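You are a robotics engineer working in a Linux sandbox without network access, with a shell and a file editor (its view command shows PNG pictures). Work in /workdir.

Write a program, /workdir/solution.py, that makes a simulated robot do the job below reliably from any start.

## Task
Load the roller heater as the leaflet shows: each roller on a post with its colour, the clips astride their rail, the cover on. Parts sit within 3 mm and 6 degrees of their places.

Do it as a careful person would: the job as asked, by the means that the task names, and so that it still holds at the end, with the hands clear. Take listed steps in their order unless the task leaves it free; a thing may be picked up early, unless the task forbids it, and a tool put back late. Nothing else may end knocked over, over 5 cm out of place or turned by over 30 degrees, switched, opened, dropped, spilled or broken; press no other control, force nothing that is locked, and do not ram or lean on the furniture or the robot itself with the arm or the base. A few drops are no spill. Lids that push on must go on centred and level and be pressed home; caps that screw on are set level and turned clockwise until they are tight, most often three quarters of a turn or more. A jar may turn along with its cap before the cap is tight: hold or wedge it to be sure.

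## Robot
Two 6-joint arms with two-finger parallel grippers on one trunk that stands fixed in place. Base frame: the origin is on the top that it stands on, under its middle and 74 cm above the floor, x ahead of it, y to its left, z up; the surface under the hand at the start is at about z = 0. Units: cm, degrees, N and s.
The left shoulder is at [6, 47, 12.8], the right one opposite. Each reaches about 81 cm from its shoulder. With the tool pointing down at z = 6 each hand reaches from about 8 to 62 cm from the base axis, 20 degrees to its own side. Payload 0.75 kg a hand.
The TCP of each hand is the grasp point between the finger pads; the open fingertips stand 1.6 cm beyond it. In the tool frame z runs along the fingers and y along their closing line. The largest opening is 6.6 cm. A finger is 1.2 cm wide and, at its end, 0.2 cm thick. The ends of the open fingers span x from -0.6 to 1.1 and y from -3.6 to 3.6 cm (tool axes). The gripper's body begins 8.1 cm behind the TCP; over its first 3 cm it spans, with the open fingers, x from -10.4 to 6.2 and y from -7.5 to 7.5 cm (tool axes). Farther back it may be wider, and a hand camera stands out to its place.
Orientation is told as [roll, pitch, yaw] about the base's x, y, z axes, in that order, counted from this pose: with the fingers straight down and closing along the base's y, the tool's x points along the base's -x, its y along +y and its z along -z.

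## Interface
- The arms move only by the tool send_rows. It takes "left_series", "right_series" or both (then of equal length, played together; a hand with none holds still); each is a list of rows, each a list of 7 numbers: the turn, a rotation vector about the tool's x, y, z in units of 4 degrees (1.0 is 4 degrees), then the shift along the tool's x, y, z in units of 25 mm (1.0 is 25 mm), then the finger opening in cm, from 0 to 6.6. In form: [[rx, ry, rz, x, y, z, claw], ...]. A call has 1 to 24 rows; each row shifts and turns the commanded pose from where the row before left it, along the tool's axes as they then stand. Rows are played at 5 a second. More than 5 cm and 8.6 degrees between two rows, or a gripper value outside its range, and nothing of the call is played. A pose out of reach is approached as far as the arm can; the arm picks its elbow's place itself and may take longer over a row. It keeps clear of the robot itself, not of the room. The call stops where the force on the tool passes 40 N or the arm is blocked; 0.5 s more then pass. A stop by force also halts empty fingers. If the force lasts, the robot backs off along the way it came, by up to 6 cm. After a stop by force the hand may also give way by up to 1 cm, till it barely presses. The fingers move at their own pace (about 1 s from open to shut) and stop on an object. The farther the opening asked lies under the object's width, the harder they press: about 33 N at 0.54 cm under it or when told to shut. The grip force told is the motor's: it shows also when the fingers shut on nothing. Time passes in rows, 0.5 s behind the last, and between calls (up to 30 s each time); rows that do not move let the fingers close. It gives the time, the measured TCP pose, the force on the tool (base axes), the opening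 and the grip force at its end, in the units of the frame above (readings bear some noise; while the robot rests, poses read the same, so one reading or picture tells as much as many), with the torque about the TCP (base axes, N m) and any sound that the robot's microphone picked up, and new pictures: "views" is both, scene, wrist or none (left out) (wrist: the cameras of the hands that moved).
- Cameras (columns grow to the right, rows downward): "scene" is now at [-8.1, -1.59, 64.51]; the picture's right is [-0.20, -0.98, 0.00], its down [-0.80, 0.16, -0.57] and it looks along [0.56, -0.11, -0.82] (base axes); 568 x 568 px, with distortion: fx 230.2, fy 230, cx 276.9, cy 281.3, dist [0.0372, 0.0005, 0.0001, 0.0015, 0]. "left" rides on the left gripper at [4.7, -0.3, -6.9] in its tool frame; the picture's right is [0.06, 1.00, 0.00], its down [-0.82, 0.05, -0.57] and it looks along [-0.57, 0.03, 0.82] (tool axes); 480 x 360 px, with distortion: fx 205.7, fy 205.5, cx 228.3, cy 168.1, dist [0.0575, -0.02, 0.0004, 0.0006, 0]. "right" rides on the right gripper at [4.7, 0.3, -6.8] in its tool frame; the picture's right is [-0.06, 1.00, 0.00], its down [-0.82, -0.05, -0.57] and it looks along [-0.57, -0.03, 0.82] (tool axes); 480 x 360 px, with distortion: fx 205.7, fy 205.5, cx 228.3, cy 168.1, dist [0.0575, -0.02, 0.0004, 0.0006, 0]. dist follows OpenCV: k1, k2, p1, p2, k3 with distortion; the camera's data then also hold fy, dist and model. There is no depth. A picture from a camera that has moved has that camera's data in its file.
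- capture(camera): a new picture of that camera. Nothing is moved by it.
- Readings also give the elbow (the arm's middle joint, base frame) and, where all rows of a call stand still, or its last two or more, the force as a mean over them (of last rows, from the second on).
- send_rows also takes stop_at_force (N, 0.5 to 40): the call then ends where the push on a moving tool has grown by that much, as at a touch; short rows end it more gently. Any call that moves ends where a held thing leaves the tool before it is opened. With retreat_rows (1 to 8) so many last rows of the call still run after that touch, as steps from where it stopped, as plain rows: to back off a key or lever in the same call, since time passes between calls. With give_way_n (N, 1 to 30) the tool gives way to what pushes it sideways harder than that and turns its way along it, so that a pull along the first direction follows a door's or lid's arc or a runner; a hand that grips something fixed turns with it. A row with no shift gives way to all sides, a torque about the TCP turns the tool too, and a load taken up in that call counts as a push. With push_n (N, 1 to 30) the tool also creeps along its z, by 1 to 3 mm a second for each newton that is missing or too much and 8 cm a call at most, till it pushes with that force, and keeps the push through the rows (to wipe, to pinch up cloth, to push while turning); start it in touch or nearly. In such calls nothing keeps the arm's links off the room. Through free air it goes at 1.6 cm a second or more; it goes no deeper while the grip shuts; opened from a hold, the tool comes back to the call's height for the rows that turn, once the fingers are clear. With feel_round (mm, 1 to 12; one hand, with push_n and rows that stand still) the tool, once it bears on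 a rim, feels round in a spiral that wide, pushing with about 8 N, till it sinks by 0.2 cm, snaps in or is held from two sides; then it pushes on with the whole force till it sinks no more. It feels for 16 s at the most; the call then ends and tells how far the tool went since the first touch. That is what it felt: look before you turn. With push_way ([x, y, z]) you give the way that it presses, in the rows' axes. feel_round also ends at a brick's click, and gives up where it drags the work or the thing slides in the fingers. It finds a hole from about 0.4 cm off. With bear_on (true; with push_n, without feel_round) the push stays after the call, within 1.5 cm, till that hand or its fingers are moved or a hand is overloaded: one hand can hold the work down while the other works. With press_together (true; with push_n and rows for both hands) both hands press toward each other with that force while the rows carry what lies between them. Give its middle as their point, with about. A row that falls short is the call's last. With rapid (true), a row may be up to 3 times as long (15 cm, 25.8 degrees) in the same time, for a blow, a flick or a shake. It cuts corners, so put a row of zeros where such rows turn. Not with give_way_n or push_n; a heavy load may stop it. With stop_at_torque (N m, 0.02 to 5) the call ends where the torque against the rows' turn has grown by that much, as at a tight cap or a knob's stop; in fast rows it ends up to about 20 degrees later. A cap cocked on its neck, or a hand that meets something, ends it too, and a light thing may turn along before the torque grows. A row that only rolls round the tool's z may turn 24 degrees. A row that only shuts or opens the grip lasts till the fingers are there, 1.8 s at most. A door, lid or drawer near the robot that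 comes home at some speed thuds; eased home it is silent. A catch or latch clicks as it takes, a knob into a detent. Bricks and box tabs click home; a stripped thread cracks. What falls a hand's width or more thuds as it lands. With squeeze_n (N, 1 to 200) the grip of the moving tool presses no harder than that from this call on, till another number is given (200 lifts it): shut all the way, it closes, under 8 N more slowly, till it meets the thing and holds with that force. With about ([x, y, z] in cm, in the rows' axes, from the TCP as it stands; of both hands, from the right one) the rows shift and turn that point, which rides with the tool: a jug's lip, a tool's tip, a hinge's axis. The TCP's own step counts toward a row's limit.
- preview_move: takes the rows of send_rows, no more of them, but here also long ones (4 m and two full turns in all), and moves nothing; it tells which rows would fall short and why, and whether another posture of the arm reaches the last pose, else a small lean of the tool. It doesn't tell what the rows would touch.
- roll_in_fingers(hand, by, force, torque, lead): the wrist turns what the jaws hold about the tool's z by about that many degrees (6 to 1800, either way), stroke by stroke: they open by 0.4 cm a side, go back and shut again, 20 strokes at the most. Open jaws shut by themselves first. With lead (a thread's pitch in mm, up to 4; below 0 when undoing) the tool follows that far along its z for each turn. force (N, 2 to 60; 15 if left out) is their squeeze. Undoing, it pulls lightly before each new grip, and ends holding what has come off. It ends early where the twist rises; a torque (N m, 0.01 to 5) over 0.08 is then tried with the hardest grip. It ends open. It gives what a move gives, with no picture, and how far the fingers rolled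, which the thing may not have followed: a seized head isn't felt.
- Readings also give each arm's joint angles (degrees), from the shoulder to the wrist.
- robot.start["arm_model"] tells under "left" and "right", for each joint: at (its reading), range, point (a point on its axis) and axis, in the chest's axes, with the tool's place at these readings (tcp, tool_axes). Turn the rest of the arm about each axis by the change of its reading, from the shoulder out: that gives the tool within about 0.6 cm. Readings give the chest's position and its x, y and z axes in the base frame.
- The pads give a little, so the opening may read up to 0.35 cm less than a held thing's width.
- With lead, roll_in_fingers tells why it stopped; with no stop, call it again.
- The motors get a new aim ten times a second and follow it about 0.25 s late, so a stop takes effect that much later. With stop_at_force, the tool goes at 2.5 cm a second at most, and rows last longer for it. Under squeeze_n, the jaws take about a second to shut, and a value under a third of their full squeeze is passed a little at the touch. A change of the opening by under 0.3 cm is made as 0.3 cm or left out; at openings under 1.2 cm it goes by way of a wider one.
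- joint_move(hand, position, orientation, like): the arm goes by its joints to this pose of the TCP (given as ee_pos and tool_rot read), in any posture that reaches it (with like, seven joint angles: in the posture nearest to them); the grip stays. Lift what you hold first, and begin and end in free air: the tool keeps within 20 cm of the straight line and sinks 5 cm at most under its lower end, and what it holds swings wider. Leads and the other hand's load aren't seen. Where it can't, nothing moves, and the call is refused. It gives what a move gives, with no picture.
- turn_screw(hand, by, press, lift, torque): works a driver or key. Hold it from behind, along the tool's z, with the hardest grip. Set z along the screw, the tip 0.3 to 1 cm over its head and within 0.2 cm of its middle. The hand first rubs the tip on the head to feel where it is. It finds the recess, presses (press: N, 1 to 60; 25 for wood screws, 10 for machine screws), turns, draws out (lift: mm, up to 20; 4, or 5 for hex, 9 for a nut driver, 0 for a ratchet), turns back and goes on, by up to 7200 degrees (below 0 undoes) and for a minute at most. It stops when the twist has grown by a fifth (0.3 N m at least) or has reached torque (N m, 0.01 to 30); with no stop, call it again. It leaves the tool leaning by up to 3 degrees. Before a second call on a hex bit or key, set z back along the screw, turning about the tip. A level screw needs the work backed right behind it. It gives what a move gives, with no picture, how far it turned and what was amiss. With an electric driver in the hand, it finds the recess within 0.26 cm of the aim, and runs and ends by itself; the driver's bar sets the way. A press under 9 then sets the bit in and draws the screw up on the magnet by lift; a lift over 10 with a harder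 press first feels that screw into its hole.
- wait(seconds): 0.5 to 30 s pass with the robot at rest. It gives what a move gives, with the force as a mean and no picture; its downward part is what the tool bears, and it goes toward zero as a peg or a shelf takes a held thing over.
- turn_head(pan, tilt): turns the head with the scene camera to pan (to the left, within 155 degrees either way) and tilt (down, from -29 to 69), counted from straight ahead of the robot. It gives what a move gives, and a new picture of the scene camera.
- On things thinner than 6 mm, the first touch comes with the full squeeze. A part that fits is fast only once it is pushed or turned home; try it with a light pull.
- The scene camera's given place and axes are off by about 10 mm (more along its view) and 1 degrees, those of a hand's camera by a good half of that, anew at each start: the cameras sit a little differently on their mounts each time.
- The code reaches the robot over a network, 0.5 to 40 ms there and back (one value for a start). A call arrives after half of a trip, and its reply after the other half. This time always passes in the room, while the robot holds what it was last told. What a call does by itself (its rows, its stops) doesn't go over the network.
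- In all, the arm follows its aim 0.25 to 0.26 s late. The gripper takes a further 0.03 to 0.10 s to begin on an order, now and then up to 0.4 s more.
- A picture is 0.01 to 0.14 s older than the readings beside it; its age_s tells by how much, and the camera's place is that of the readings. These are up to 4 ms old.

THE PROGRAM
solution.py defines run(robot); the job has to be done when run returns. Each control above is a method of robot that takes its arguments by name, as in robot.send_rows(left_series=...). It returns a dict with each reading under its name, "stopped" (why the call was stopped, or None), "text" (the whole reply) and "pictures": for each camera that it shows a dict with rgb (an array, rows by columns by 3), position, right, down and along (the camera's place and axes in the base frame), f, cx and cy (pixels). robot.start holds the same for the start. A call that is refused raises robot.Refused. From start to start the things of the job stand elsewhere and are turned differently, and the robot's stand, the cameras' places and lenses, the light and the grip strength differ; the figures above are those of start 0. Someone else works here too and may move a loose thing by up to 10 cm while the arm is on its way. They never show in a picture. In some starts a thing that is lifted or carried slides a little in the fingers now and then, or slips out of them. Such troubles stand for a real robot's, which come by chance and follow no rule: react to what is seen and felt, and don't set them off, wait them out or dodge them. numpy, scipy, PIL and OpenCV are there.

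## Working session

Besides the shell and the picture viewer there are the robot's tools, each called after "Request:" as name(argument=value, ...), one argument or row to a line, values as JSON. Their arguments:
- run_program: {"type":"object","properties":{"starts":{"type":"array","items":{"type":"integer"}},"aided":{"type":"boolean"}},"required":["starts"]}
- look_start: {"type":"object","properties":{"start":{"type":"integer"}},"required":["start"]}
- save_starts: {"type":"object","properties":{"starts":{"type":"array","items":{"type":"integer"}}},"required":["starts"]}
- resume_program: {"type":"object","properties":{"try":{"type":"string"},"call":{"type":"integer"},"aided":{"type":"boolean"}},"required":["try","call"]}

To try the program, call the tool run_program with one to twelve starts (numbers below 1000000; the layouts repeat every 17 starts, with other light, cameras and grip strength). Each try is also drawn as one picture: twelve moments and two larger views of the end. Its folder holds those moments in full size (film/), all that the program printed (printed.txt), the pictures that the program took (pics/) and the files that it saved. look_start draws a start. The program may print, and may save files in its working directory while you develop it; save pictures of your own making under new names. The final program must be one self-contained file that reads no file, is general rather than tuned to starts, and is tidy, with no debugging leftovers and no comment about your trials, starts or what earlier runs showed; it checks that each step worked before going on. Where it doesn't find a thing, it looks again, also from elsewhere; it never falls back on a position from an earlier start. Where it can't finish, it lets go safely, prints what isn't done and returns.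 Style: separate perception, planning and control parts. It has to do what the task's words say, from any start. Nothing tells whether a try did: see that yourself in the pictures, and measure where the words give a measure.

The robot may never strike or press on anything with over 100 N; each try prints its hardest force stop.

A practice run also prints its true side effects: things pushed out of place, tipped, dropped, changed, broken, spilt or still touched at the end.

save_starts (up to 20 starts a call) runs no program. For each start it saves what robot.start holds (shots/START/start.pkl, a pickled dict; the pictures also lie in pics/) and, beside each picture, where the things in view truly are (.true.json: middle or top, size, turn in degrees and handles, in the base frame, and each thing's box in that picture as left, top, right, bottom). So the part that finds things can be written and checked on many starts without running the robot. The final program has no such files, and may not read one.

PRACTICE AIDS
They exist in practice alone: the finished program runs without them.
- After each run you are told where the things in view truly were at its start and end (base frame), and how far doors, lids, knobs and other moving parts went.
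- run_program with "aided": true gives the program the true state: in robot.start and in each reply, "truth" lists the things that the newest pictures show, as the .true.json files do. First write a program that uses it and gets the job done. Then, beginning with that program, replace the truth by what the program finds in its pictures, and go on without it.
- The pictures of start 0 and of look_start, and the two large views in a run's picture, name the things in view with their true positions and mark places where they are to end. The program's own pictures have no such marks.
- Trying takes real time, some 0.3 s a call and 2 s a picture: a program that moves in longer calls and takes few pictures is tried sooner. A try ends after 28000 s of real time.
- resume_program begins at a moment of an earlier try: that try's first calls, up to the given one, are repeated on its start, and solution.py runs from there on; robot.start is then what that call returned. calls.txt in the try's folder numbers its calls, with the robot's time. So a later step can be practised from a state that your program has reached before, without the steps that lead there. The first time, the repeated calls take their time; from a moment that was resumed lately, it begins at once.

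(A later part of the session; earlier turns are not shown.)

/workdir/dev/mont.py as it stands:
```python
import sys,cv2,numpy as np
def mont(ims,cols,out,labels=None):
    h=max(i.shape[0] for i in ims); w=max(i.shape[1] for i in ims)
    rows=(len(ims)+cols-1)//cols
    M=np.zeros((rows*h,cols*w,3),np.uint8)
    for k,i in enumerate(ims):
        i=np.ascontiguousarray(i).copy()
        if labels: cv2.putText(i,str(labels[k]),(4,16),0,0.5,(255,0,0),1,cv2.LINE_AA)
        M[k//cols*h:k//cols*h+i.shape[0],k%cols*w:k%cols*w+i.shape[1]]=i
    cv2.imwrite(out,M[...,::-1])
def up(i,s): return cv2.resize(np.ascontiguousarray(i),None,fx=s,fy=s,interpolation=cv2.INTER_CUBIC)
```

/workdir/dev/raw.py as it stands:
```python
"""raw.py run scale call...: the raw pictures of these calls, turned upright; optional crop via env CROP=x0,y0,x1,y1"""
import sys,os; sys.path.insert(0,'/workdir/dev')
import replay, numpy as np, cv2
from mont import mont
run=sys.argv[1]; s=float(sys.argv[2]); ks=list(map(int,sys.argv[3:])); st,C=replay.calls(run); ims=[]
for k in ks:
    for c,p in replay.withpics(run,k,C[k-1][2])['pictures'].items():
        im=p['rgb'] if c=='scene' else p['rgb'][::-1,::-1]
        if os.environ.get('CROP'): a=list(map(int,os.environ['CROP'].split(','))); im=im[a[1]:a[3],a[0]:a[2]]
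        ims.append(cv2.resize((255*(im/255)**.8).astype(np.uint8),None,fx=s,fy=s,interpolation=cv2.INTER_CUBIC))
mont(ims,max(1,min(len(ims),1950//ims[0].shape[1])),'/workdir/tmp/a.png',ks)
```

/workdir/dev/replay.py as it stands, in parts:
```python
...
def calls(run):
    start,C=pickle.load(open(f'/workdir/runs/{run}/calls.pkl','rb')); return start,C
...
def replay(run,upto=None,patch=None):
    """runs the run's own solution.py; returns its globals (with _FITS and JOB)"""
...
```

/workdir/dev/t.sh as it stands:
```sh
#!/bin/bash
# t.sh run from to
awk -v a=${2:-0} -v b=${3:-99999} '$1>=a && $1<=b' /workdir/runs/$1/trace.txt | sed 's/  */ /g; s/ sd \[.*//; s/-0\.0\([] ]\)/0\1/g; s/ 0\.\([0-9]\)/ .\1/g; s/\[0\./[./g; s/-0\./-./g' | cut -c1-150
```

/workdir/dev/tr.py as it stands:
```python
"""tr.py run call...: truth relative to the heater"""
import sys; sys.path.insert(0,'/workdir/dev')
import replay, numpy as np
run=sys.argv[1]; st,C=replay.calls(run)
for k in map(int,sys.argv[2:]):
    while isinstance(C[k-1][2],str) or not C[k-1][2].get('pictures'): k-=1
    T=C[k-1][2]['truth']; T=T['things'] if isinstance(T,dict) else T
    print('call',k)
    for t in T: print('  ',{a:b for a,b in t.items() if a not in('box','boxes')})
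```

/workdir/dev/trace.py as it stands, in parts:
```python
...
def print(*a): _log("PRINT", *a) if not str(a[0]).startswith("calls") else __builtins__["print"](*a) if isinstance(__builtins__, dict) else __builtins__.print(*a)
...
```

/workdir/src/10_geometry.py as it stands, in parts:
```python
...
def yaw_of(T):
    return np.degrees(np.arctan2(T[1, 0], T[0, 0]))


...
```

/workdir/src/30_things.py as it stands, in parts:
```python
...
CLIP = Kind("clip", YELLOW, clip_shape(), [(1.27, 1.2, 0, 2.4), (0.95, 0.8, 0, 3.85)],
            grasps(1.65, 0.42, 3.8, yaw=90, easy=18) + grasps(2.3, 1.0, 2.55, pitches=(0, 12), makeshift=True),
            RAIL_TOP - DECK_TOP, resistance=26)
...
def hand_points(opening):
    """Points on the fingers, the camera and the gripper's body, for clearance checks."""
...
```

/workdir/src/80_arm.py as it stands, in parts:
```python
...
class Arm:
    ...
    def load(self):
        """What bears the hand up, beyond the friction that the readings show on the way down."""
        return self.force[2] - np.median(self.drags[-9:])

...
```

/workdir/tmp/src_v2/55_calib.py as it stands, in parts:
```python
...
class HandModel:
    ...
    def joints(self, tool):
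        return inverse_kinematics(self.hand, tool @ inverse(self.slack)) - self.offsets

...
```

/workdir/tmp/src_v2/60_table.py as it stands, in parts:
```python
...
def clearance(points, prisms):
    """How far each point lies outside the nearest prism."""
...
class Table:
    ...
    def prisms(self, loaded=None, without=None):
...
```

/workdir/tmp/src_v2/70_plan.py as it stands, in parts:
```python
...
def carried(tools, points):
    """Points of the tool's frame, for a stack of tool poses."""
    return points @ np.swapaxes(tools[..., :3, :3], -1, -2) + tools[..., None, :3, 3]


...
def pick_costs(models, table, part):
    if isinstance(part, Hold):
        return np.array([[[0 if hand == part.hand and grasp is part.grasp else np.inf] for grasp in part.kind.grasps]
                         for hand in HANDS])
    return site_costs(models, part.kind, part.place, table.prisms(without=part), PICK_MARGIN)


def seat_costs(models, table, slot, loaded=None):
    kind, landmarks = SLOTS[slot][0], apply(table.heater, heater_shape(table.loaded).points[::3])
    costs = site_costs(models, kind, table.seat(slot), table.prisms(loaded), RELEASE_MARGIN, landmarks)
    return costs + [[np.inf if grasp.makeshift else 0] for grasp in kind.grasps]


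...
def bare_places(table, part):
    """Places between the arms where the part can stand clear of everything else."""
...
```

```bash
cd /workdir && dev/t.sh 015_start17 514 521; python3 - <<'E'
import sys; sys.path.insert(0,'dev')
import replay
st,C=replay.calls('015_start17')
for k in (518,519,520,563,564,565):
    print(k, C[k-1][2]['text'][:900]); print()
E
python3 dev/raw.py 015_start17 2 732 740
```

```text
 514 find clip 99/122 s0.92 at [30.46 -40.03 .56] yaw 20.3 tilt .2 d [.2 .0 -.2][.02 -.07 .32]
 515 go r [30.49 -40.08 5.54] miss [.1 -.3 .1] [-.03 .05 .03] b0.4 st F [-0 1 6] w 3.46
 516 go r [30.39 -40.15 4.88] miss [-.1 .2 .0] [.07 .12 -.04] b0.2 st F [1 -2 6] w 3.46
 517 go r [30.31 -40.13 4.21] miss [.4 -.6 .1] [.15 .10 .15] b0.5 st F [-3 -3 4] w 3.46
 518 fingers .0 -> 1.67
 519 STOPPED stopped in row 2 (right hand): the force on the tool passed its limit at 40 N (the readings are from after the stop); the commanded pose 
 519 SETBACK the right arm stopped short: stopped in row 2 (right hand): the force on the tool passed its limit at 40 N (the readings are from after t
 519 PRINT the right arm stopped short: stopped in row 2 (right hand): the force on the tool passed its limit at 40 N (the readings are from after the
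 519 RECOVER
 520 go r [30.65 -40.12 13.88] miss [-.4 1.1 0] [-.24 .03 -.38] b0.0 st F [3 0 -7] w 1.56
 520 PLAN ('right', 'clip', '[.3 .0 4.2]', 'grasp', 0, 'slot', 11, '[10.4 -1.5 5.0]', 'cost 2.0')
 520 ENTER
 521 go r [26.18 .68 14.02] miss [-.5 .8 .4] [-.26 -.11 -.52] b0.0 st F [-7 -18 -6] w 1.56
518 time_s: 599.6
left_ee_pos: [23.54, 45.58, 25.79]
left_tool_rot: [1.5, 2.0, -0.4]
left_wrist_force: [1.2, -0.4, 0.8]
left_mean force: [1.39, -0.41, 0.16]
left_ft_torque: [-0.01, -0.01, 0.02]
left_gripper_width: 2.89
left_grasp_force: 0.1
left_joint angles: [6.1, -32.9, 0.0, 114.3, -1.4, 100.9, 5.4]
left_elbow: [-5.2, 48.21, 41.19]
right_ee_pos: [30.28, -39.32, 4.39]
right_tool_rot: [-1.6, -1.0, 111.9]
right_wrist_force: [0.6, -0.3, 6.7]
right_mean force: [-0.83, -0.83, 6.44]
right_ft_torque: [0.05, -0.23, -0.03]
right_gripper_width: 1.67
right_grasp_force: 22.3
right_joint angles: [16.7, -8.0, 0.0, 137.3, 1.5, 49.3, -96.2]
right_elbow: [7.61, -46.51, 43.31]
right joints allow a turn about the tool's z of: [270.0, -80.0]
chest position: [-0.01, -0.01, 12.8]
chest axes: [[1.0, 0.0, 0.0001], [0.0, 1.0, -0.0001], [-0.0001, 0.0001, 1.0]]
head pan, tilt: [0.1, 58.0]

519 time_s: 600.4
left_ee_pos: [23.54, 45.58, 25.79]
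left_tool_rot: [1.5, 2.0, -0.4]
left_wrist_force: [-0.6, 0.1, 0.1]
left_ft_torque: [-0.03, 0.05, 0.0]
left_gripper_width: 2.89
left_grasp_force: 0.1
left_joint angles: [6.1, -32.9, 0.0, 114.3, -1.4, 100.9, 5.4]
left_elbow: [-5.2, 48.21, 41.19]
right_ee_pos: [30.25, -39.32, 4.52]
right_tool_rot: [-1.4, -1.1, 112.0]
right_wrist_force: [1.9, 1.1, 1.4]
right_ft_torque: [-0.16, 0.21, 0.07]
right_gripper_width: 1.56
right_grasp_force: 31.9
right_joint angles: [16.6, -8.1, 0.0, 137.1, 1.6, 49.7, -96.4]
right_elbow: [7.61, -46.51, 43.31]
right joints allow a turn about the tool's z of: [270.0, -80.0]
chest position: [-0.01, -0.01, 12.8]
chest axes: [[1.0, 0.0, 0.0], [0.0, 1.0, 0.0], [0.0, 0.0, 1.0]]
head pan, tilt: [0.1, 58.0]
stops so far: 1, the hardest at 40 N
stopped in row 2 (right hand): the force on the tool passed its limit at 40 N (the re

520 time_s: 603.2
left_ee_pos: [23.54, 45.58, 25.79]
left_tool_rot: [1.5, 2.0, -0.4]
left_wrist_force: [-0.7, -0.4, 0.7]
left_ft_torque: [-0.03, 0.01, -0.03]
left_gripper_width: 2.89
left_grasp_force: 0.1
left_joint angles: [6.1, -32.9, 0.0, 114.3, -1.4, 100.9, 5.4]
left_elbow: [-5.2, 48.21, 41.19]
right_ee_pos: [30.43, -39.22, 17.77]
right_tool_rot: [-2.6, -1.4, 112.9]
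right_wrist_force: [2.9, 0.4, -6.6]
right_ft_torque: [-0.02, -0.25, 0.02]
right_gripper_width: 1.56
right_grasp_force: 31.4
right_joint angles: [16.3, -20.1, 0.0, 120.3, 1.7, 77.4, -96.9]
right_elbow: [1.52, -48.3, 43.02]
right joints allow a turn about the tool's z of: [270.0, -70.0]
chest position: [-0.01, -0.01, 12.8]
chest axes: [[1.0, 0.0, 0.0], [0.0, 1.0, 0.0], [0.0, 0.0, 1.0]]
head pan, tilt: [0.1, 58.0]
stops so far: 1, the hardest at 40 N

563 time_s: 640.3
left_ee_pos: [23.56, 45.57, 25.78]
left_tool_rot: [1.6, 2.0, -0.4]
left_wrist_force: [-0.7, -0.7, 0.1]
left_ft_torque: [-0.04, -0.04, 0.03]
left_gripper_width: 2.89
left_grasp_force: 0.0
left_joint angles: [6.2, -32.9, 0.0, 114.2, -1.4, 100.8, 5.4]
left_elbow: [-5.2, 48.21, 41.19]
right_ee_pos: [25.47, 1.0, 8.94]
right_tool_rot: [-2.4, -1.0, 179.3]
right_wrist_force: [-1.9, -10.9, 18.8]
right_ft_torque: [0.2, -0.36, -0.01]
right_gripper_width: 1.56
right_grasp_force: 23.2
right_joint angles: [67.2, 33.9, 0.0, 66.6, 1.8, 77.6, -112.5]
right_elbow: [14.38, -27.01, 34.41]
right joints allow a turn about the tool's z of: [280.0, -60.0]
chest position: [-0.01, -0.01, 12.8]
chest axes: [[1.0, 0.0, 0.0002], [0.0, 1.0, 0.0], [-0.0002, 0.0, 1.0]]
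head pan, tilt: [0.1, 58.0]
stops so far: 1, the hardest at 40 N

564 time_s: 641.3
left_ee_pos: [23.56, 45.57, 25.78]
left_tool_rot: [1.6, 2.0, -0.4]
left_wrist_force: [0.5, 0.2, 0.4]
left_ft_torque: [0.01, 0.02, 0.0]
left_gripper_width: 2.89
left_grasp_force: 0.0
left_joint angles: [6.2, -32.9, 0.0, 114.2, -1.4, 100.8, 5.4]
left_elbow: [-5.2, 48.21, 41.19]
right_ee_pos: [25.46, 1.02, 8.94]
right_tool_rot: [-3.0, -0.7, 179.3]
right_wrist_force: [1.0, 3.0, 2.0]
right_ft_torque: [-0.18, -0.11, 0.0]
right_gripper_width: 1.56
right_grasp_force: 23.7
right_joint angles: [67.2, 33.4, 0.0, 67.5, 1.8, 76.6, -112.5]
right_elbow: [14.3, -27.2, 34.6]
right joints allow a turn about the tool's z of: [280.0, -60.0]
chest position: [-0.01, -0.01, 12.8]
chest axes: [[1.0, 0.0, 0.0], [0.0, 1.0, 0.0], [0.0, 0.0, 1.0]]
head pan, tilt: [0.1, 58.0]
stops so far: 2, the hardest at 40 N
stopped in row 1 (right hand): the force on the tool passed its limit at 40 N (the readings

565 time_s: 642.4
left_ee_pos: [23.56, 45.57, 25.77]
left_tool_rot: [1.6, 2.0, -0.4]
left_wrist_force: [-0.1, 0.3, 0.3]
left_mean force: [-0.29, 0.2, -0.08]
left_ft_torque: [-0.04, 0.0, -0.03]
left_gripper_width: 2.89
left_grasp_force: 0.0
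left_joint angles: [6.2, -32.9, 0.0, 114.2, -1.4, 100.8, 5.4]
left_elbow: [-5.2, 48.21, 41.19]
right_ee_pos: [25.46, 1.02, 8.94]
right_tool_rot: [-3.0, -0.7, 179.3]
right_wrist_force: [2.7, 5.5, 2.3]
right_mean force: [1.69, 5.48, 2.11]
right_ft_torque: [-0.27, 0.04, 0.02]
right_gripper_width: 2.24
right_grasp_force: 0.1
right_joint angles: [67.2, 33.4, 0.0, 67.5, 1.8, 76.5, -112.5]
right_elbow: [14.3, -27.2, 34.6]
right joints allow a turn about the tool's z of: [280.0, -60.0]
chest position: [-0.01, -0.01, 12.8]
chest axes: [[1.0, 0.0, 0.0], [0.0, 1.0, 0.0], [0.0, 0.0, 1.0]]
head pan, tilt: [0.1, 58.0]
stops so far: 2, the hardest at 40 N
```

View /workdir/tmp/a.png

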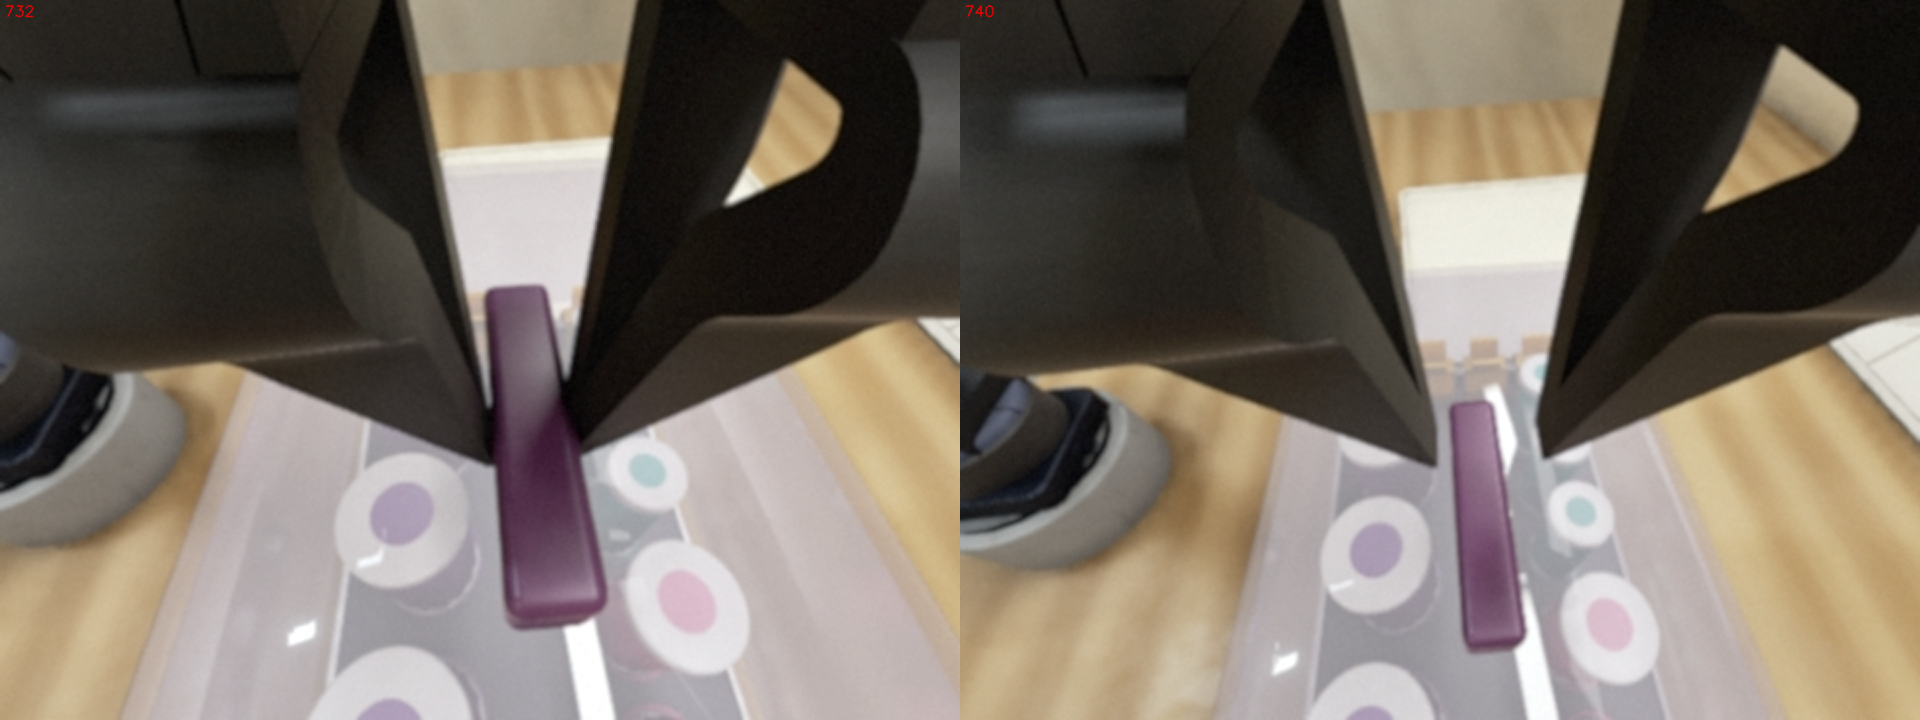

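```bash
cd /workdir && dev/t.sh 015_start17 547 565;  dev/t.sh 015_start17 686 703; python3 - <<'E'
import sys; sys.path.insert(0,'dev')
import replay, numpy as np
np.set_printoptions(precision=2,suppress=True,linewidth=200)
st,C=replay.calls('015_start17')
for k in (519,564,702):
    print(k, C[k-1][2]['stopped']); print(np.array(C[k-1][1]['right_series'])[:3]*[4,4,4,2.5,2.5,2.5,1])
st,C=replay.calls('015_start18')
for k in (646,):
    print(k, C[k-1][2]['stopped']); print(np.array(C[k-1][1]['right_series'])[:3]*[4,4,4,2.5,2.5,2.5,1])
E
dev/t.sh 015_start18 630 647
```

```text
 547 fit heater 136/154 s0.00 at [23.90 -9.72 .04] yaw 86.7 tilt .3 d [.0 .3 .0][-.06 .02 .04]
 547 fit clip 96/124 s0.83 at [25.98 .58 5.24] yaw 86.7 tilt 1.9 d [1.5 .9 .0][-.02 .02 .26]
 547 SITS 11 [1.5 .9 .0][-.02 .02 .26]
 548 go r [25.97 .76 12.75] miss [-.2 .2 -.2] [.03 -.18 -.31] b-.2 st F [7 20 2] w 2.24
 549 go r [26.00 .67 11.43] miss [-.3 .1 .1] [-.01 -.09 -.43] b0.1 st F [1 2 4] w 2.24
 550 go r [26.06 .54 10.19] miss [.1 0 .1] [-.07 .04 .21] b0.3 st F [0 2 5] w 2.24
 551 go r [26.07 .60 9.40] miss [0 -.1 .0] [-.07 -.02 .08] b0.3 st F [1 2 5] w 2.24
 552 go r [26.12 .52 9.00] miss [.3 .1 .0] [-.12 .06 .06] b0.1 st F [1 0 4] w 2.24
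 553 fingers .0 -> 1.6
 553 pressed to 26 N, left -.39 miss [-.16 .04] load 0
 554 go r [26.18 .81 4.88] miss [-.6 .5 -.1] [-.18 -.23 -.62] b-.1 st F [5 11 17] w 1.6
 555 go r [26.18 .60 4.83] miss [-.3 .5 0] [-.18 -.02 -.29] b-.1 st [.0 .3 .4 .1 -.1] F [5 10 16] w 1.56
 556 go r [26.17 .59 4.83] miss [-.3 .4 0] [-.18 -.01 -.35] b-.1 st [.0 .7 .3 .3 .1] F [4 5 14] w 1.56
 557 go r [26.17 .57 4.83] miss [-.3 .3 .1] [-.17 .01 -.35] b-.1 st [.1 1.0 .3 .4 .1] F [1 1 13] w 1.56
 558 go r [26.16 .57 4.82] miss [-.3 .2 .2] [-.16 .01 -.35] b-.1 st [.1 1.3 .4 .3 .1] F [-1 -7 12] w 1.56
 559 go r [26.16 .57 4.81] miss [-.3 .2 .2] [-.16 .01 -.34] b-.1 st [.2 1.6 .5 .3 .0] F [5 4 19] w 1.56
 560 go r [26.16 .57 4.81] miss [-.3 .2 .3] [-.16 .01 -.35] b-.1 st [.3 1.9 .6 .2 .0] F [6 10 23] w 1.56
 561 go r [26.16 .58 4.80] miss [-.3 .2 .3] [-.16 .00 -.34] b-.1 st [.3 2.2 .7 .2 .0] F [5 9 25] w 1.56
 562 go r [26.15 .62 4.75] miss [-.5 .4 .2] [-.16 -.05 -.30] b-.1 st [.3 2.4 .8 .1 0] F [6 10 27] w 1.56
 563 go r [26.15 .61 4.75] miss [0 .2 .1] [-.15 -.04 -.34] b-.1 st [.3 2.8 .8 .2 .3] F [-2 -11 19] w 1.56
 564 STOPPED stopped in row 1 (right hand): the force on the tool passed its limit at 40 N (the readings are from after the stop); the commanded pose 
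 564 SETBACK the right arm stopped short: stopped in row 1 (right hand): the force on the tool passed its limit at 40 N (the readings are from after t
 564 PRINT the right arm stopped short: stopped in row 1 (right hand): the force on the tool passed its limit at 40 N (the readings are from after the
 564 RECOVER
 565 fingers 2.26 -> 2.24
 686 go r [19.99 .90 11.03] miss [.1 .0 -.1] [-.07 .03 -.06] b0.7 st F [0 1 4] w 2.24
 687 go r [20.01 .91 10.29] miss [-.1 .1 0] [-.08 .03 -.05] b0.7 st F [0 1 5] w 2.24
 688 go r [19.97 .91 9.48] miss [-.1 .1 -.1] [-.04 .03 .10] b0.7 st F [1 2 5] w 2.24
 689 go r [19.93 .89 9.10] miss [-.2 .1 .3] [-.01 .04 -.02] b0.8 st F [0 1 4] w 2.24
 690 fingers .0 -> 1.75
 690 pressed to 26 N, left -.10 miss [-.01 .00] load 0
 691 go r [19.94 1.04 5.09] miss [-.5 .1 .1] [-.01 -.10 -.54] b1.0 st F [2 3 10] w 1.67
 692 go r [19.92 1.13 4.88] miss [-.8 .1 .1] [.01 -.19 -.23] b1.0 st [.0 .4 .2 0 -.2] F [2 7 16] w 1.6
 693 go r [19.92 .95 4.82] miss [-.3 -.1 -.2] [.00 -.01 -.29] b1.0 st [0 .8 .0 -.1 .3] F [-3 -11 7] w 1.56
 694 go r [19.92 1.07 4.77] miss [-.7 .1 -.2] [-.00 -.13 -.57] b1.0 st [.1 1.0 .2 -.2 .1] F [2 7 22] w 1.56
 695 go r [19.94 1.05 4.76] miss [-.5 .4 0] [-.02 -.11 -.34] b1.0 st [.0 1.4 .4 -.2 .0] F [-3 -11 14] w 1.56
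 696 go r [19.94 1.03 4.75] miss [-.2 .2 0] [-.01 -.10 -.34] b1.0 st [-.1 1.8 .4 0 .1] F [-4 -12 15] w 1.56
 697 go r [19.93 1.06 4.75] miss [-.6 .2 -.1] [-.01 -.13 -.35] b1.0 st [-.1 1.8 .9 .1 -.2] F [-0 6 27] w 1.56
 698 go r [19.92 1.04 4.75] miss [-.5 0 0] [.00 -.11 -.35] b1.0 st [-.1 2.2 .9 .0 .0] F [-3 -8 18] w 1.56
 699 go r [19.92 1.04 4.74] miss [-.5 0 0] [.00 -.11 -.34] b1.0 st [-.1 2.4 1.0 -.1 0] F [2 10 30] w 1.56
 700 go r [19.92 1.03 4.74] miss [-.5 0 0] [.00 -.10 -.35] b1.0 st [0 2.7 1.2 -.2 0] F [0 6 30] w 1.56
 701 go r [19.92 1.03 4.74] miss [-.5 0 0] [.00 -.10 -.35] b1.0 st [.0 2.9 1.3 -.3 0] F [-1 -1 28] w 1.56
 702 STOPPED stopped in row 1 (right hand): the force on the tool passed its limit at 40 N (the readings are from after the stop); the commanded pose 
 702 SETBACK the right arm stopped short: stopped in row 1 (right hand): the force on the tool passed its limit at 40 N (the readings are from after t
 702 PRINT the right arm stopped short: stopped in row 1 (right hand): the force on the tool passed its limit at 40 N (the readings are from after the
 702 RECOVER
 703 fingers 2.26 -> 2.24
519 stopped in row 2 (right hand): the force on the tool passed its limit at 40 N (the readings are from after the stop); the commanded pose is now the measured one
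[[ 2.16 -0.26 -0.07 -0.13 -0.57 -2.22  0.  ]
 [ 0.01 -0.08 -0.1  -0.07 -0.05 -1.19  0.  ]
 [ 0.01 -0.07 -0.11 -0.07 -0.05 -1.19  0.  ]]
564 stopped in row 1 (right hand): the force on the tool passed its limit at 40 N (the readings are from after the stop); the commanded pose is now the measured one
[[-0.35 -0.18  0.16 -0.09  0.38  0.89  0.  ]]
702 stopped in row 1 (right hand): the force on the tool passed its limit at 40 N (the readings are from after the stop); the commanded pose is now the measured one
[[ 0.42  0.06 -0.03  0.04 -0.08  0.3   0.  ]]
646 stopped in row 1 (right hand): the force on the tool passed its limit at 40 N (the readings are from after the stop); the commanded pose is now the measured one
[[ 0.22 -0.04 -0.18  0.03  0.11  0.38  0.  ]]
 630 go r [11.26 -7.97 11.15] miss [.1 -.1 .1] [.07 .06 -.00] b-.2 st F [0 1 5] w 2.26
 631 go r [11.27 -7.84 10.42] miss [.1 -.2 .0] [.06 -.07 .01] b-.1 st F [0 1 6] w 2.26
 632 go r [11.37 -7.88 9.84] miss [-.1 .2 .0] [-.04 -.03 -.12] b-.3 st F [0 3 6] w 2.26
 633 go r [11.44 -7.92 9.33] miss [-.3 -.1 0] [-.10 .01 .01] b-.2 st F [-0 2 6] w 2.26
 634 fingers .0 -> 1.76
 635 go r [11.41 -7.90 5.51] miss [-.3 -.1 .1] [-.08 -.01 -.16] b-.1 st F [1 -3 11] w 1.76
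 636 go r [11.41 -7.90 5.51] miss [-.3 -.1 .1] [-.08 -.01 -.16] b-.1 st [.1 .3 -.1 -.1 .0] F [1 -9 5] w 1.76
 637 go r [11.40 -7.90 5.51] miss [-.2 .0 0] [-.07 -.01 -.16] b-.1 st [.2 .5 -.1 -.1 .1] F [1 -10 4] w 1.76
 638 go r [11.38 -7.90 5.49] miss [.0 .3 -.1] [-.05 -.01 -.14] b-.1 st [.2 .6 .0 -.1 .0] F [2 -5 13] w 1.76
 639 go r [11.34 -7.90 5.47] miss [-.2 .2 0] [-.01 -.00 -.12] b-.1 st [.0 .7 .2 .2 -.2] F [3 4 22] w 1.76
 639 pressed to 26 N, left .12 miss [-.01 -.00] load 16
 640 go r [11.36 -7.85 5.40] miss [-.6 .3 0] [-.02 -.06 -.28] b-.1 st [-.1 .8 .2 .3 -.1] F [2 4 26] w 1.76
 641 go r [11.33 -7.85 5.37] miss [-.5 0 0] [.01 -.06 -.33] b-.1 st [-.1 1.3 .2 .4 .1] F [0 -12 15] w 1.76
 642 go r [11.33 -7.85 5.37] miss [-.5 0 0] [.01 -.06 -.35] b-.1 st [-.1 1.6 .3 .2 .0] F [0 -8 23] w 1.76
 643 go r [11.34 -7.86 5.37] miss [-.4 .1 0] [-.01 -.05 -.35] b-.1 st [0 1.9 .5 .1 0] F [0 -8 25] w 1.76
 644 go r [11.35 -7.86 5.36] miss [-.4 .2 0] [-.01 -.05 -.34] b-.1 st [0 2.2 .7 .1 -.1] F [-0 -3 29] w 1.76
 645 go r [11.34 -7.98 4.80] miss [.1 -.1 0] [-.01 .07 .21] b-.1 st [-.1 2.5 .9 .3 -.2] F [0 -1 27] w 1.56
 646 STOPPED stopped in row 1 (right hand): the force on the tool passed its limit at 40 N (the readings are from after the stop); the commanded pose 
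 646 SETBACK the right arm stopped short: stopped in row 1 (right hand): the force on the tool passed its limit at 40 N (the readings are from after t
 646 PRINT the right arm stopped short: stopped in row 1 (right hand): the force on the tool passed its limit at 40 N (the readings are from after the
 646 RECOVER
 647 fingers 2.26 -> 2.26
```

```bash
cd /workdir && python3 dev/tr.py 015_start17 507 | cut -c1-220; for r in 015_start17 015_start18 015_start22 015_start30; do echo $r; dev/t.sh $r | grep -E 'SITS|pressed' | awk '/pressed/{p=$0} /SITS/{print p " ||" $0}' | sed 's/pressed to//; s/miss//' ; done
```

```text
call 507
   {'name': 'roller heater', 'centre': [23.9, -9.5, 4.8], 'size': [27.0, 15.0, 9.6], 'yaw': 87.0, 'tilt': 0, 'foot_top_z': [0.0, 9.6]}
   {'name': 'large roller', 'centre': [20.6, -4.6, 8.1], 'size': [3.7, 3.7, 6.2], 'yaw': 98.0, 'tilt': 0, 'foot_top_z': [5.0, 11.2]}
   {'name': 'large roller', 'centre': [20.0, -19.5, 8.1], 'size': [3.7, 3.7, 6.2], 'yaw': -50.0, 'tilt': 0, 'foot_top_z': [5.0, 11.2]}
   {'name': 'large roller', 'centre': [20.4, -9.6, 8.1], 'size': [3.7, 3.7, 6.2], 'yaw': -143.0, 'tilt': 0, 'foot_top_z': [5.0, 11.2]}
   {'name': 'large roller', 'centre': [20.2, -14.6, 8.1], 'size': [3.7, 3.7, 6.2], 'yaw': -116.0, 'tilt': 0, 'foot_top_z': [5.0, 11.2]}
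   {'name': 'medium roller', 'centre': [27.5, -12.7, 8.1], 'size': [2.9, 2.9, 6.2], 'yaw': 29.0, 'tilt': 0, 'foot_top_z': [5.0, 11.2]}
   {'name': 'medium roller', 'centre': [27.2, -20.2, 8.1], 'size': [2.9, 2.9, 6.2], 'yaw': -148.0, 'tilt': 0, 'foot_top_z': [5.0, 11.2]}
   {'name': 'medium roller', 'centre': [27.4, -16.5, 8.1], 'size': [2.9, 2.9, 6.2], 'yaw': 164.0, 'tilt': 0, 'foot_top_z': [5.0, 11.2]}
   {'name': 'small roller', 'centre': [27.7, -9.2, 8.1], 'size': [2.3, 2.3, 6.2], 'yaw': -122.0, 'tilt': 0, 'foot_top_z': [5.0, 11.2]}
   {'name': 'small roller', 'centre': [27.9, -6.1, 8.1], 'size': [2.3, 2.3, 6.2], 'yaw': 177.0, 'tilt': 0, 'foot_top_z': [5.0, 11.2]}
   {'name': 'small roller', 'centre': [28.0, -2.9, 8.1], 'size': [2.3, 2.3, 6.2], 'yaw': -62.0, 'tilt': 0, 'foot_top_z': [5.0, 11.2]}
   {'name': 'roller clip', 'centre': [28.9, 0.7, 6.9], 'size': [2.5, 2.4, 3.8], 'yaw': -93.0, 'tilt': 0, 'foot_top_z': [5.0, 8.8]}
   {'name': 'roller clip', 'centre': [30.5, -39.8, 2.5], 'size': [2.5, 2.4, 3.8], 'yaw': 21.0, 'tilt': 0, 'foot_top_z': [0.6, 4.4]}
   {'name': 'roller clip', 'centre': [26.8, -45.5, 2.5], 'size': [2.5, 2.4, 3.8], 'yaw': -90.0, 'tilt': 0, 'foot_top_z': [0.6, 4.4]}
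   {'name': 'roller clip', 'centre': [26.8, -51.5, 2.5], 'size': [2.5, 2.4, 3.8], 'yaw': -90.0, 'tilt': 0, 'foot_top_z': [0.6, 4.4]}
   {'name': 'clear roller cover', 'centre': [43.4, -42.5, 5.7], 'size': [26.6, 14.6, 10.2], 'yaw': -90.0, 'tilt': 0, 'foot_top_z': [0.6, 10.8]}
015_start17
 82  8 N, left .76  [-.11 -.12] load 9 || 86 SITS 0 [.1 .9 .0][-.08 .02 .04]
 118  6 N, left .75  [-.07 .21] load 12 || 122 SITS 1 [-.3 1.6 0][-.10 -.05 -.00]
 152  6 N, left .70  [-.16 .17] load 15 || 156 SITS 2 [.4 1.2 .0][-.09 .03 .01]
 187  8 N, left .70  [-.10 .17] load 13 || 191 SITS 3 [.4 1.3 0][-.11 -.03 .02]
 224  9 N, left .77  [-.06 -.14] load 11 || 228 SITS 5 [.1 .1 .0][-.06 .02 .08]
 286  7 N, left .88  [-.07 -.09] load 16 || 290 SITS 4 [0 .3 .0][-.07 .05 .34]
 303  26 N, left .11  [-.04 -.05] load 24 || 307 SITS 4 [-.2 .0 .0][-.07 .07 .34]
 321  26 N, left -.00  [-.02 -.09] load 24 || 325 SITS 4 [-.1 .0 .0][-.05 .07 .30]
 358  8 N, left .73  [-.05 .14] load 20 || 362 SITS 6 [.2 .4 0][-.18 -.03 .14]
 391  6 N, left .72  [-.08 .15] load 8 || 395 SITS 7 [-.1 -.3 0][.04 -.06 -.03]
 426  6 N, left .73  [-.08 .16] load 14 || 430 SITS 8 [.1 .0 0][.00 -.03 .04]
 458  7 N, left .79  [-.05 .08] load 10 || 463 SITS 9 [.0 .0 .0][-.06 .05 .19]
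 501  18 N, left .66  [-.01 -.14] load 26 || 505 SITS 10 [1.4 .0 -.5][-.05 -.04 .16]
 543  23 N, left .79  [-.00 -.04] load 26 || 547 SITS 11 [1.5 .9 .0][-.02 .02 .26]
 553  26 N, left -.39  [-.16 .04] load 0 || 567 SITS 11 [1.5 1.0 .3][-.02 .03 .21]
 611  22 N, left .69  [-.00 -.11] load 28 || 615 SITS 12 [-.2 -.6 -1.4][-.07 .09 -.05]
 657  21 N, left .81  [-.00 -.02] load 22 || 661 SITS 13 [.5 -.3 -.4][-.04 -.01 .31]
 680  26 N, left .55  [-.05 -.09] load 29 || 684 SITS 13 [.3 0 -.6][-.03 -.01 .29]
 690  26 N, left -.10  [-.01 .00] load 0 || 705 SITS 13 [0 -.2 .1][-.04 -.03 .26]
015_start18
 77  6 N, left .74  [.08 .11] load 10 || 81 SITS 1 [-.2 1.5 0][-.08 -.07 -.07]
 113  6 N, left .81  [.06 .10] load 8 || 117 SITS 0 [-.3 1.3 0][-.17 -.04 .02]
 145  6 N, left .75  [-.09 .13] load 8 || 149 SITS 2 [0 1.4 0][-.08 -.03 -.02]
 176  6 N, left .75  [-.03 .07] load 11 || 180 SITS 3 [.0 1.4 .0][-.11 .06 -.01]
 210  6 N, left .82  [-.04 .08] load 10 || 214 SITS 5 [-.3 .7 .0][-.10 .01 .18]
 244  6 N, left .81  [.01 .10] load 9 || 248 SITS 6 [-.2 .5 0][-.14 -.04 .18]
 278  6 N, left .73  [-.08 .09] load 9 || 282 SITS 4 [.0 .7 0][-.12 -.05 .11]
 312  6 N, left .77  [.02 .11] load 15 || 316 SITS 7 [0 0 0][-.02 -.01 .04]
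 346  6 N, left .78  [-.03 -.01] load 8 || 350 SITS 8 [-.4 -.1 .0][-.07 .02 .19]
 381  6 N, left .74  [-.05 .05] load 16 || 385 SITS 9 [-.2 .1 .0][-.03 .00 .11]
 421  17 N, left .71  [-.01 .07] load 18 || 425 SITS 10 [.5 -.2 -.3][-.02 -.06 .03]
 460  22 N, left .84  [-.00 .07] load 23 || 464 SITS 11 [-.3 .8 .3][-.03 -.06 .27]
 478  26 N, left .78  [-.04 -.08] load 31 || 482 SITS 11 [-.1 -1.9 1.0][.02 -.13 .56]
 497  26 N, left .82  [-.06 -.07] load 30 || 501 SITS 11 [-1.1 -.8 -.3][.01 -.05 .20]
 535  24 N, left .81  [-.02 .04] load 27 || 539 SITS 13 [.6 .7 -.1][-.03 -.09 .29]
 551  26 N, left .83  [-.02 -.19] load 27 || 555 SITS 13 [-1.5 -.3 -.1][.00 -.05 .28]
 569  26 N, left .65  [.00 .08] load 31 || 573 SITS 13 [-.3 .5 .1][-.04 -.05 .21]
 604  14 N, left .87  [-.01 .01] load 15 || 608 SITS 12 [.4 1.7 -.2][-.06 .04 .50]
 624  26 N, left .66  [-.05 .03] load 29 || 628 SITS 12 [1.1 1.3 -.9][-.06 .03 .54]
 639  26 N, left .12  [-.01 -.00] load 16 || 649 SITS 12 [.8 1.4 -.3][-.06 -.01 .48]
015_start22
 72  6 N, left .78  [-.02 .14] load 9 || 76 SITS 1 [-.4 1.1 0][-.09 .01 .02]
 106  7 N, left .73  [-.06 .13] load 11 || 110 SITS 0 [.1 1.2 .0][-.09 .02 -.03]
 140  6 N, left .72  [.01 .13] load 13 || 144 SITS 2 [.2 .6 .0][-.07 .04 .01]
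 175  7 N, left .67  [-.05 .05] load 10 || 179 SITS 3 [-.2 .4 0][-.04 -.01 -.00]
 211  6 N, left .76  [-.03 .21] load 7 || 215 SITS 4 [0 .2 .0][-.08 .05 .07]
 244  7 N, left .72  [-.05 .13] load 11 || 248 SITS 5 [-.2 -.3 .0][-.02 .02 .12]
 277  6 N, left .76  [-.00 .07] load 10 || 281 SITS 6 [-.7 -.3 0][-.00 -.06 .13]
 310  6 N, left .69  [-.03 .05] load 9 || 314 SITS 7 [-.2 .0 .0][-.03 .04 .11]
 344  7 N, left .76  [-.03 .11] load 10 || 348 SITS 8 [-.2 -.3 .0][-.02 .02 .17]
 379  7 N, left .70  [-.04 .11] load 9 || 383 SITS 9 [-.1 -.8 .0][.03 .05 .06]
 426  25 N, left .65  [.06 .03] load 27 || 430 SITS 10 [-.2 .1 .0][-.01 -.09 .01]
 471  23 N, left .71  [.12 .07] load 27 || 475 SITS 11 [.5 .9 .3][-.05 -.04 -.02]
 515  18 N, left .76  [.09 .01] load 28 || 519 SITS 12 [.2 .3 .5][-.03 .03 .01]
015_start30
 83  6 N, left .74  [-.17 .14] load 10 || 87 SITS 1 [.1 1.5 .0][-.12 .06 -.01]
 143  7 N, left .75  [-.03 -.03] load 8 || 147 SITS 0 [.1 .5 0][-.06 -.01 .04]
```

```bash
cd /workdir && dev/t.sh 015_start30 156 166; python3 - <<'E'
import sys; sys.path.insert(0,'dev')
import replay, numpy as np, pickle
st,C=replay.calls('015_start30')
for k in (161,162):
    r=C[k-1][2]; print(k, r['stopped'], r['time_s'], r['left_ee_pos'], r['left_gripper_width'], r['left_grasp_force'], len(C[k-1][1]['left_series'])); print(r['text'][-500:])
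s=pickle.load(open('shots/0/start.pkl','rb'))
for j in s['arm_model']['left']['joints'] if 'joints' in s['arm_model']['left'] else s['arm_model']['left']: print(j)
E
ls runs/015_start30 runs/015_start30/film; cat runs/015_start30/calls.txt | sed -n 158,165p | cut -c1-200
```

```text
 156 find large purple roller 70/91 s0.95 at [33.13 28.83 .57] yaw 0 tilt .3 d [-.2 -.3 0][-.01 .03 .14]
 157 go l [33.02 28.84 6.43] miss [-.2 .1 -.3] [.11 -.01 .01] b0.0 st F [2 -1 7] w 5.26
 158 go l [33.19 28.86 5.68] miss [-.2 .0 -.4] [-.06 -.03 .06] b0.1 st F [1 -1 6] w 5.26
 159 go l [33.21 28.89 5.12] miss [.1 .1 .0] [-.08 -.07 -.14] b0 st F [1 -1 6] w 5.26
 160 go l [33.23 28.88 4.63] miss [.1 .1 0] [-.10 -.06 .04] b0.1 st F [2 -1 6] w 5.26
 161 fingers .0 -> 3.57
 162 STOPPED stopped in row 11 (left hand): the held thing left the tool; the commanded pose is now the measured one
 162 SETBACK the left arm stopped short: stopped in row 11 (left hand): the held thing left the tool; the commanded pose is now the measured one
 162 PRINT the left arm stopped short: stopped in row 11 (left hand): the held thing left the tool; the commanded pose is now the measured one
 162 RECOVER
 163 fingers .7 -> .6
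 164 go l [33.06 28.63 22.74] miss [.8 1.1 .4] [-.10 .14 -.54] b0.0 st F [1 -1 -7] w .6
 164 SURVEY
 165 go l [26.18 23.51 26.27] miss [.7 .8 -.2] [-.12 .01 -.27] b0.0 st F [-5 7 -7] w 6.57
 166 standing large purple roller 107/109 s0.93 at [46.75 32.94 .27] yaw .0 tilt .0 d
 166 standing large purple roller 62/109 s0.69 at [43.41 -15.45 .51] yaw .0 tilt .2 d
 166 PLAN ('right', 'large purple roller', '[43.4 -15.5 .5]', 'grasp', 1, 'slot', 2, '[-.2 3.5 5.0]', 'cost .9')
 166 PARK
161 None 222.6 [33.27, 29.09, 5.96] 3.57 30.9 2
.96, -45.49, 26.38]
right_tool_rot: [-5.0, -0.8, -1.0]
right_wrist_force: [4.5, 0.6, 1.9]
right_mean force: [4.87, 1.0, 1.68]
right_ft_torque: [0.03, -0.17, 0.0]
right_gripper_width: 4.24
right_grasp_force: 0.1
right_joint angles: [9.8, -31.5, 0.0, 112.4, -5.1, 99.3, 10.0]
right_elbow: [-4.51, -48.8, 41.5]
left joints allow a turn about the tool's z of: [180.0, -170.0]
chest position: [-0.01, -0.03, 12.8]
chest axes: [[1.0, 0.0, 0.0], [0.0, 1.0, 0.0], [0.0, 0.0, 1.0]]
head pan, tilt: [0.0, 58.0]
162 stopped in row 11 (left hand): the held thing left the tool; the commanded pose is now the measured one 225.9 [33.24, 29.17, 19.27] 0.0 22.3 11
1.5, 0.6]
right_ft_torque: [0.1, -0.01, 0.03]
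right_gripper_width: 4.24
right_grasp_force: 0.0
right_joint angles: [9.8, -31.6, 0.0, 112.4, -5.2, 99.3, 10.0]
right_elbow: [-4.51, -48.8, 41.5]
left joints allow a turn about the tool's z of: [180.0, -170.0]
chest position: [-0.01, -0.03, 12.8]
chest axes: [[1.0, 0.0, 0.0], [0.0, 1.0, 0.0], [0.0, 0.0, 1.0]]
head pan, tilt: [0.0, 58.0]
heard: thud
stopped in row 11 (left hand): the held thing left the tool; the commanded pose is now the measured one
at
range
point
axis
slides
tcp
tool_axes
runs/015_start30:
calls.pkl
calls.txt
film
film.png
pics
printed.txt
solution.py
trace.txt

runs/015_start30/film:
00_0s.png
01_14s.png
02_33s.png
03_50s.png
04_72s.png
05_90s.png
06_119s.png
07_141s.png
08_166s.png
09_197s.png
10_237s.png
11_270s.png
158 219.8 s send_rows
159 220.5 s send_rows
160 221.2 s send_rows
161 222.6 s send_rows
162 225.9 s send_rows
163 227.0 s send_rows
164 228.3 s send_rows
165 229.7 s send_rows
```

```bash
cd /workdir && python3 - <<'E'
import pickle
s=pickle.load(open('shots/0/start.pkl','rb'))
print(s['arm_model']['left']['range'], s['arm_model']['left']['at'])
E
python3 - <<'E'
import sys; sys.path.insert(0,'/workdir/dev')
from mont import *
import cv2
ims=[cv2.imread('/workdir/runs/015_start30/film/'+f)[...,::-1] for f in ('10_237s.png','08_166s.png')]
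print(ims[0].shape)
mont(ims,2,'/workdir/tmp/a.png',['237','166'])
E
cat /workdir/tmp/p1.py
```

```text
[[-175.0, 175.0], [-104.0, 70.0], [0.0, 0.0], [2.0, 178.0], [-175.0, 175.0], [-105.0, 126.0], [-175.0, 175.0]] [60.14, 16.47, 0.0, 57.57, 0.05, 106.78, 60.12]
(400, 640, 3)
import sys; sys.path.insert(0,'dev')
from load import *
NM=dict(zip(KINDS,('large','medium','small','clip','cover')))
for s in map(int,sys.argv[1:]):
    r=shot(s); T=truth(s); t=Table(); t.heater=upright(*T[0]['centre'][:2],0,T[0]['yaw'])
    models={h:HandModel(h,inverse(read_tool_pose(r,h))@read_camera_pose(r['pictures'][h])) for h in HANDS}
    for k in KINDS:
        for a in T:
            if NM[k] in a['name']: t.loose.append(Part(k,upright(*a['centre'][:2],a['foot_top_z'][0],a['yaw'])))
    p=r['pictures']['scene']; t.bare=cv2.morphologyEx(looks_like_wood(View(p,read_camera_pose(p),SCENE_DOUBT),CELLS).astype(np.uint8),cv2.MORPH_CLOSE,np.ones((3,3)))>0
    t0=time.time(); out=[]
    while len(t.loaded)<15:
        m=plan_move(models,t)
        if m is None: out.append('STUCK %s'%t.open_slots()); break
        out.append('%s%s:%d/%.1f'%(m.hand[0],m.slot if m.slot is not None else '(%d,%d)'%tuple(m.place[:2,3]),m.part.kind.grasps.index(m.grasp) if 0 else [g is m.grasp for g in m.part.kind.grasps].index(True),m.cost))
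        if m.slot is None: m.part.place=m.place
        else: t.loose.remove(m.part); t.loaded|={m.slot}
    print(s,len(T),'%.0fs'%(time.time()-t0),' '.join(out),[len(calibration_poses(models[h],t.heater,6)) for h in HANDS],flush=True)
```

View /workdir/runs/015_start22/film.png

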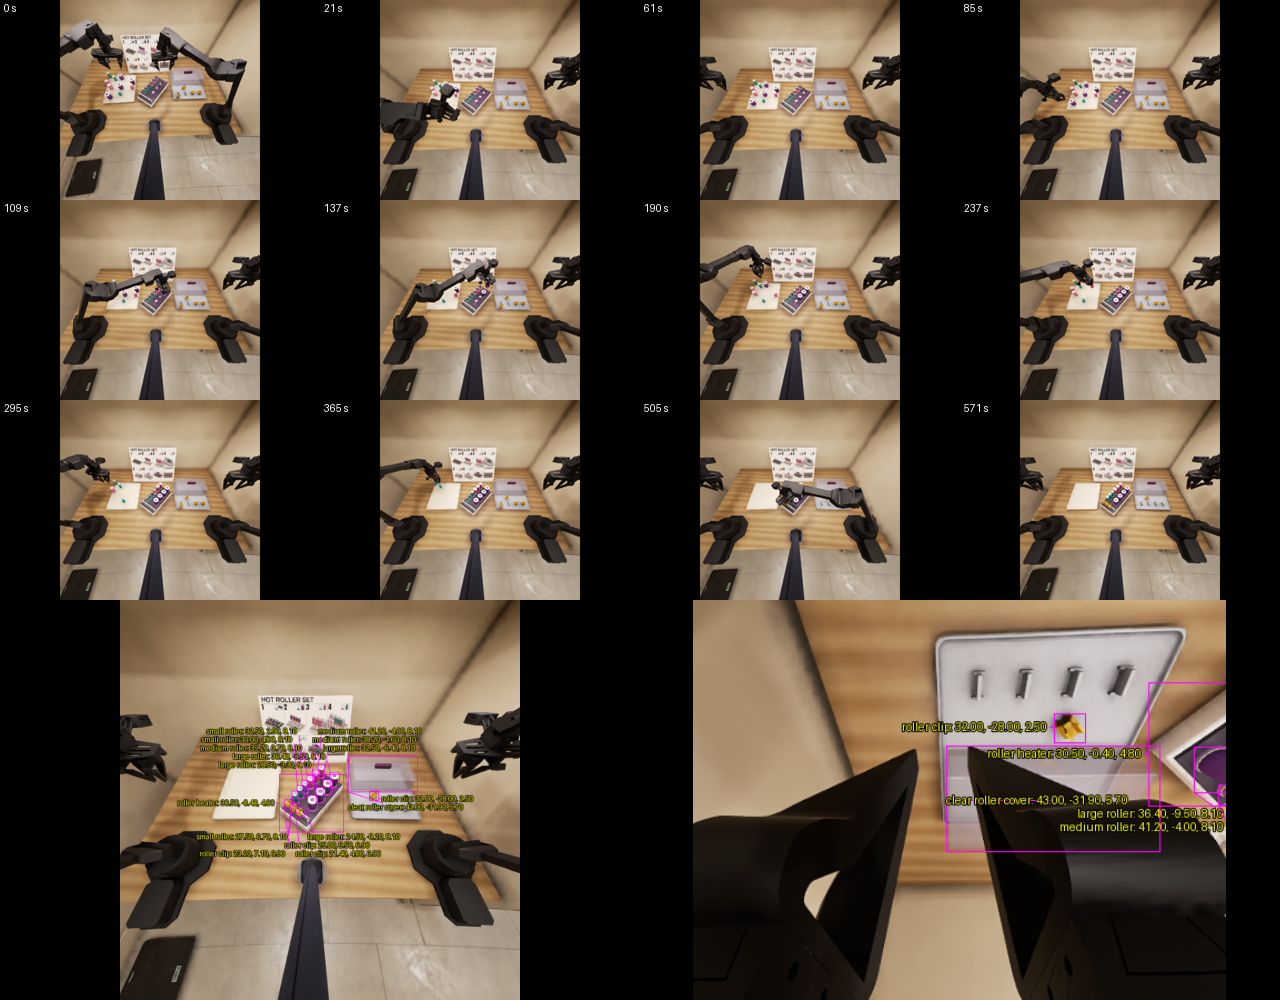

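```bash
cd /workdir && cat > tmp/q1.py <<'E'
import sys; sys.path.insert(0,'dev')
import replay, numpy as np, pickle
np.set_printoptions(precision=2,suppress=True,linewidth=200)
G=replay.replay('015_start22'); job=G['JOB']; t=job.table
globals().update({k:v for k,v in G.items() if not k.startswith('__')})
for p in t.loose: print(p.kind.name,p.place[:3,3],yaw_of(p.place))
part=[p for p in t.loose if p.kind is CLIP][0]
print(pick_costs(job.models,t,part)[1].T)
print(seat_costs(job.models,t,13)[1].T, seat_costs(job.models,t,13)[0].T)
kind=CLIP
tools = part.place @ kind.turns @ np.array([[grasp.tool] for grasp in kind.grasps])
for m in (1.8,0.8):
    points = carried(tools, np.array([[hand_points(grasp.width + m)] for grasp in kind.grasps]))
    c=clearance(points,t.prisms(without=part)); print(c.min(-1).T); print(hand_points(1.65+m)[c.argmin(-1)].transpose(1,0,2))
print(job.models['right'].joints(tools).transpose(1,0,2))
print(len(bare_places(t,part)))
E
python3 tmp/q1.py; dev/t.sh 015_start22 | grep -E 'PLAN|SETBACK|standing c' | tail -20
```

```text
 76 PLAN ('left', 'large purple roller', '[36.0 28.5 .0]', 'grasp', 3, 'slot', 0, '[-10.2 3.5 5.0]', 'cost 5.4')
 110 PLAN ('left', 'large purple roller', '[41.0 18.2 0]', 'grasp', 1, 'slot', 2, '[-.2 3.5 5.0]', 'cost .8')
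 144 PLAN ('left', 'large purple roller', '[47.0 29.1 .4]', 'grasp', 0, 'slot', 3, '[4.8 3.5 5.0]', 'cost .8')
 179 PLAN ('left', 'medium pink roller', '[35.0 18.6 .4]', 'grasp', 3, 'slot', 4, '[-10.6 -3.8 5.0]', 'cost 2.2')
 215 PLAN ('left', 'medium pink roller', '[36.1 37.1 .4]', 'grasp', 2, 'slot', 5, '[-6.8 -3.8 5.0]', 'cost 1.4')
 248 PLAN ('left', 'medium pink roller', '[40.6 40.0 .3]', 'grasp', 1, 'slot', 6, '[-3.0 -3.8 5.0]', 'cost 1.2')
 281 PLAN ('left', 'small green roller', '[28.7 28.3 .3]', 'grasp', 0, 'slot', 7, '[.5 -3.8 5.0]', 'cost 1.0')
 314 PLAN ('left', 'small green roller', '[45.7 34.8 .1]', 'grasp', 1, 'slot', 8, '[3.6 -3.8 5.0]', 'cost .8')
 348 PLAN ('left', 'small green roller', '[49.9 40.5 .1]', 'grasp', 2, 'slot', 9, '[6.7 -3.8 5.0]', 'cost 1.9')
 383 PLAN ('right', 'clip', '[23.5 -22.0 .2]', 'grasp', 2, 'slot', 10, '[10.4 -4.5 5.0]', 'cost 4.7')
 430 PLAN ('right', 'clip', '[26.1 -41.1 -.2]', 'grasp', 1, 'slot', 11, '[10.4 -1.5 5.0]', 'cost 2.5')
 475 PLAN ('right', 'clip', '[26.3 -35.1 .1]', 'grasp', 0, 'slot', 12, '[10.4 1.5 5.0]', 'cost .9')
 519 PLAN None
 519 SETBACK no hand can bring the next part to its place
 519 PLAN None
 519 SETBACK no hand can bring the next part to its place
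 519 PLAN None
 519 SETBACK no hand can bring the next part to its place
 519 PLAN None
 519 SETBACK no hand can bring the next part to its place
```

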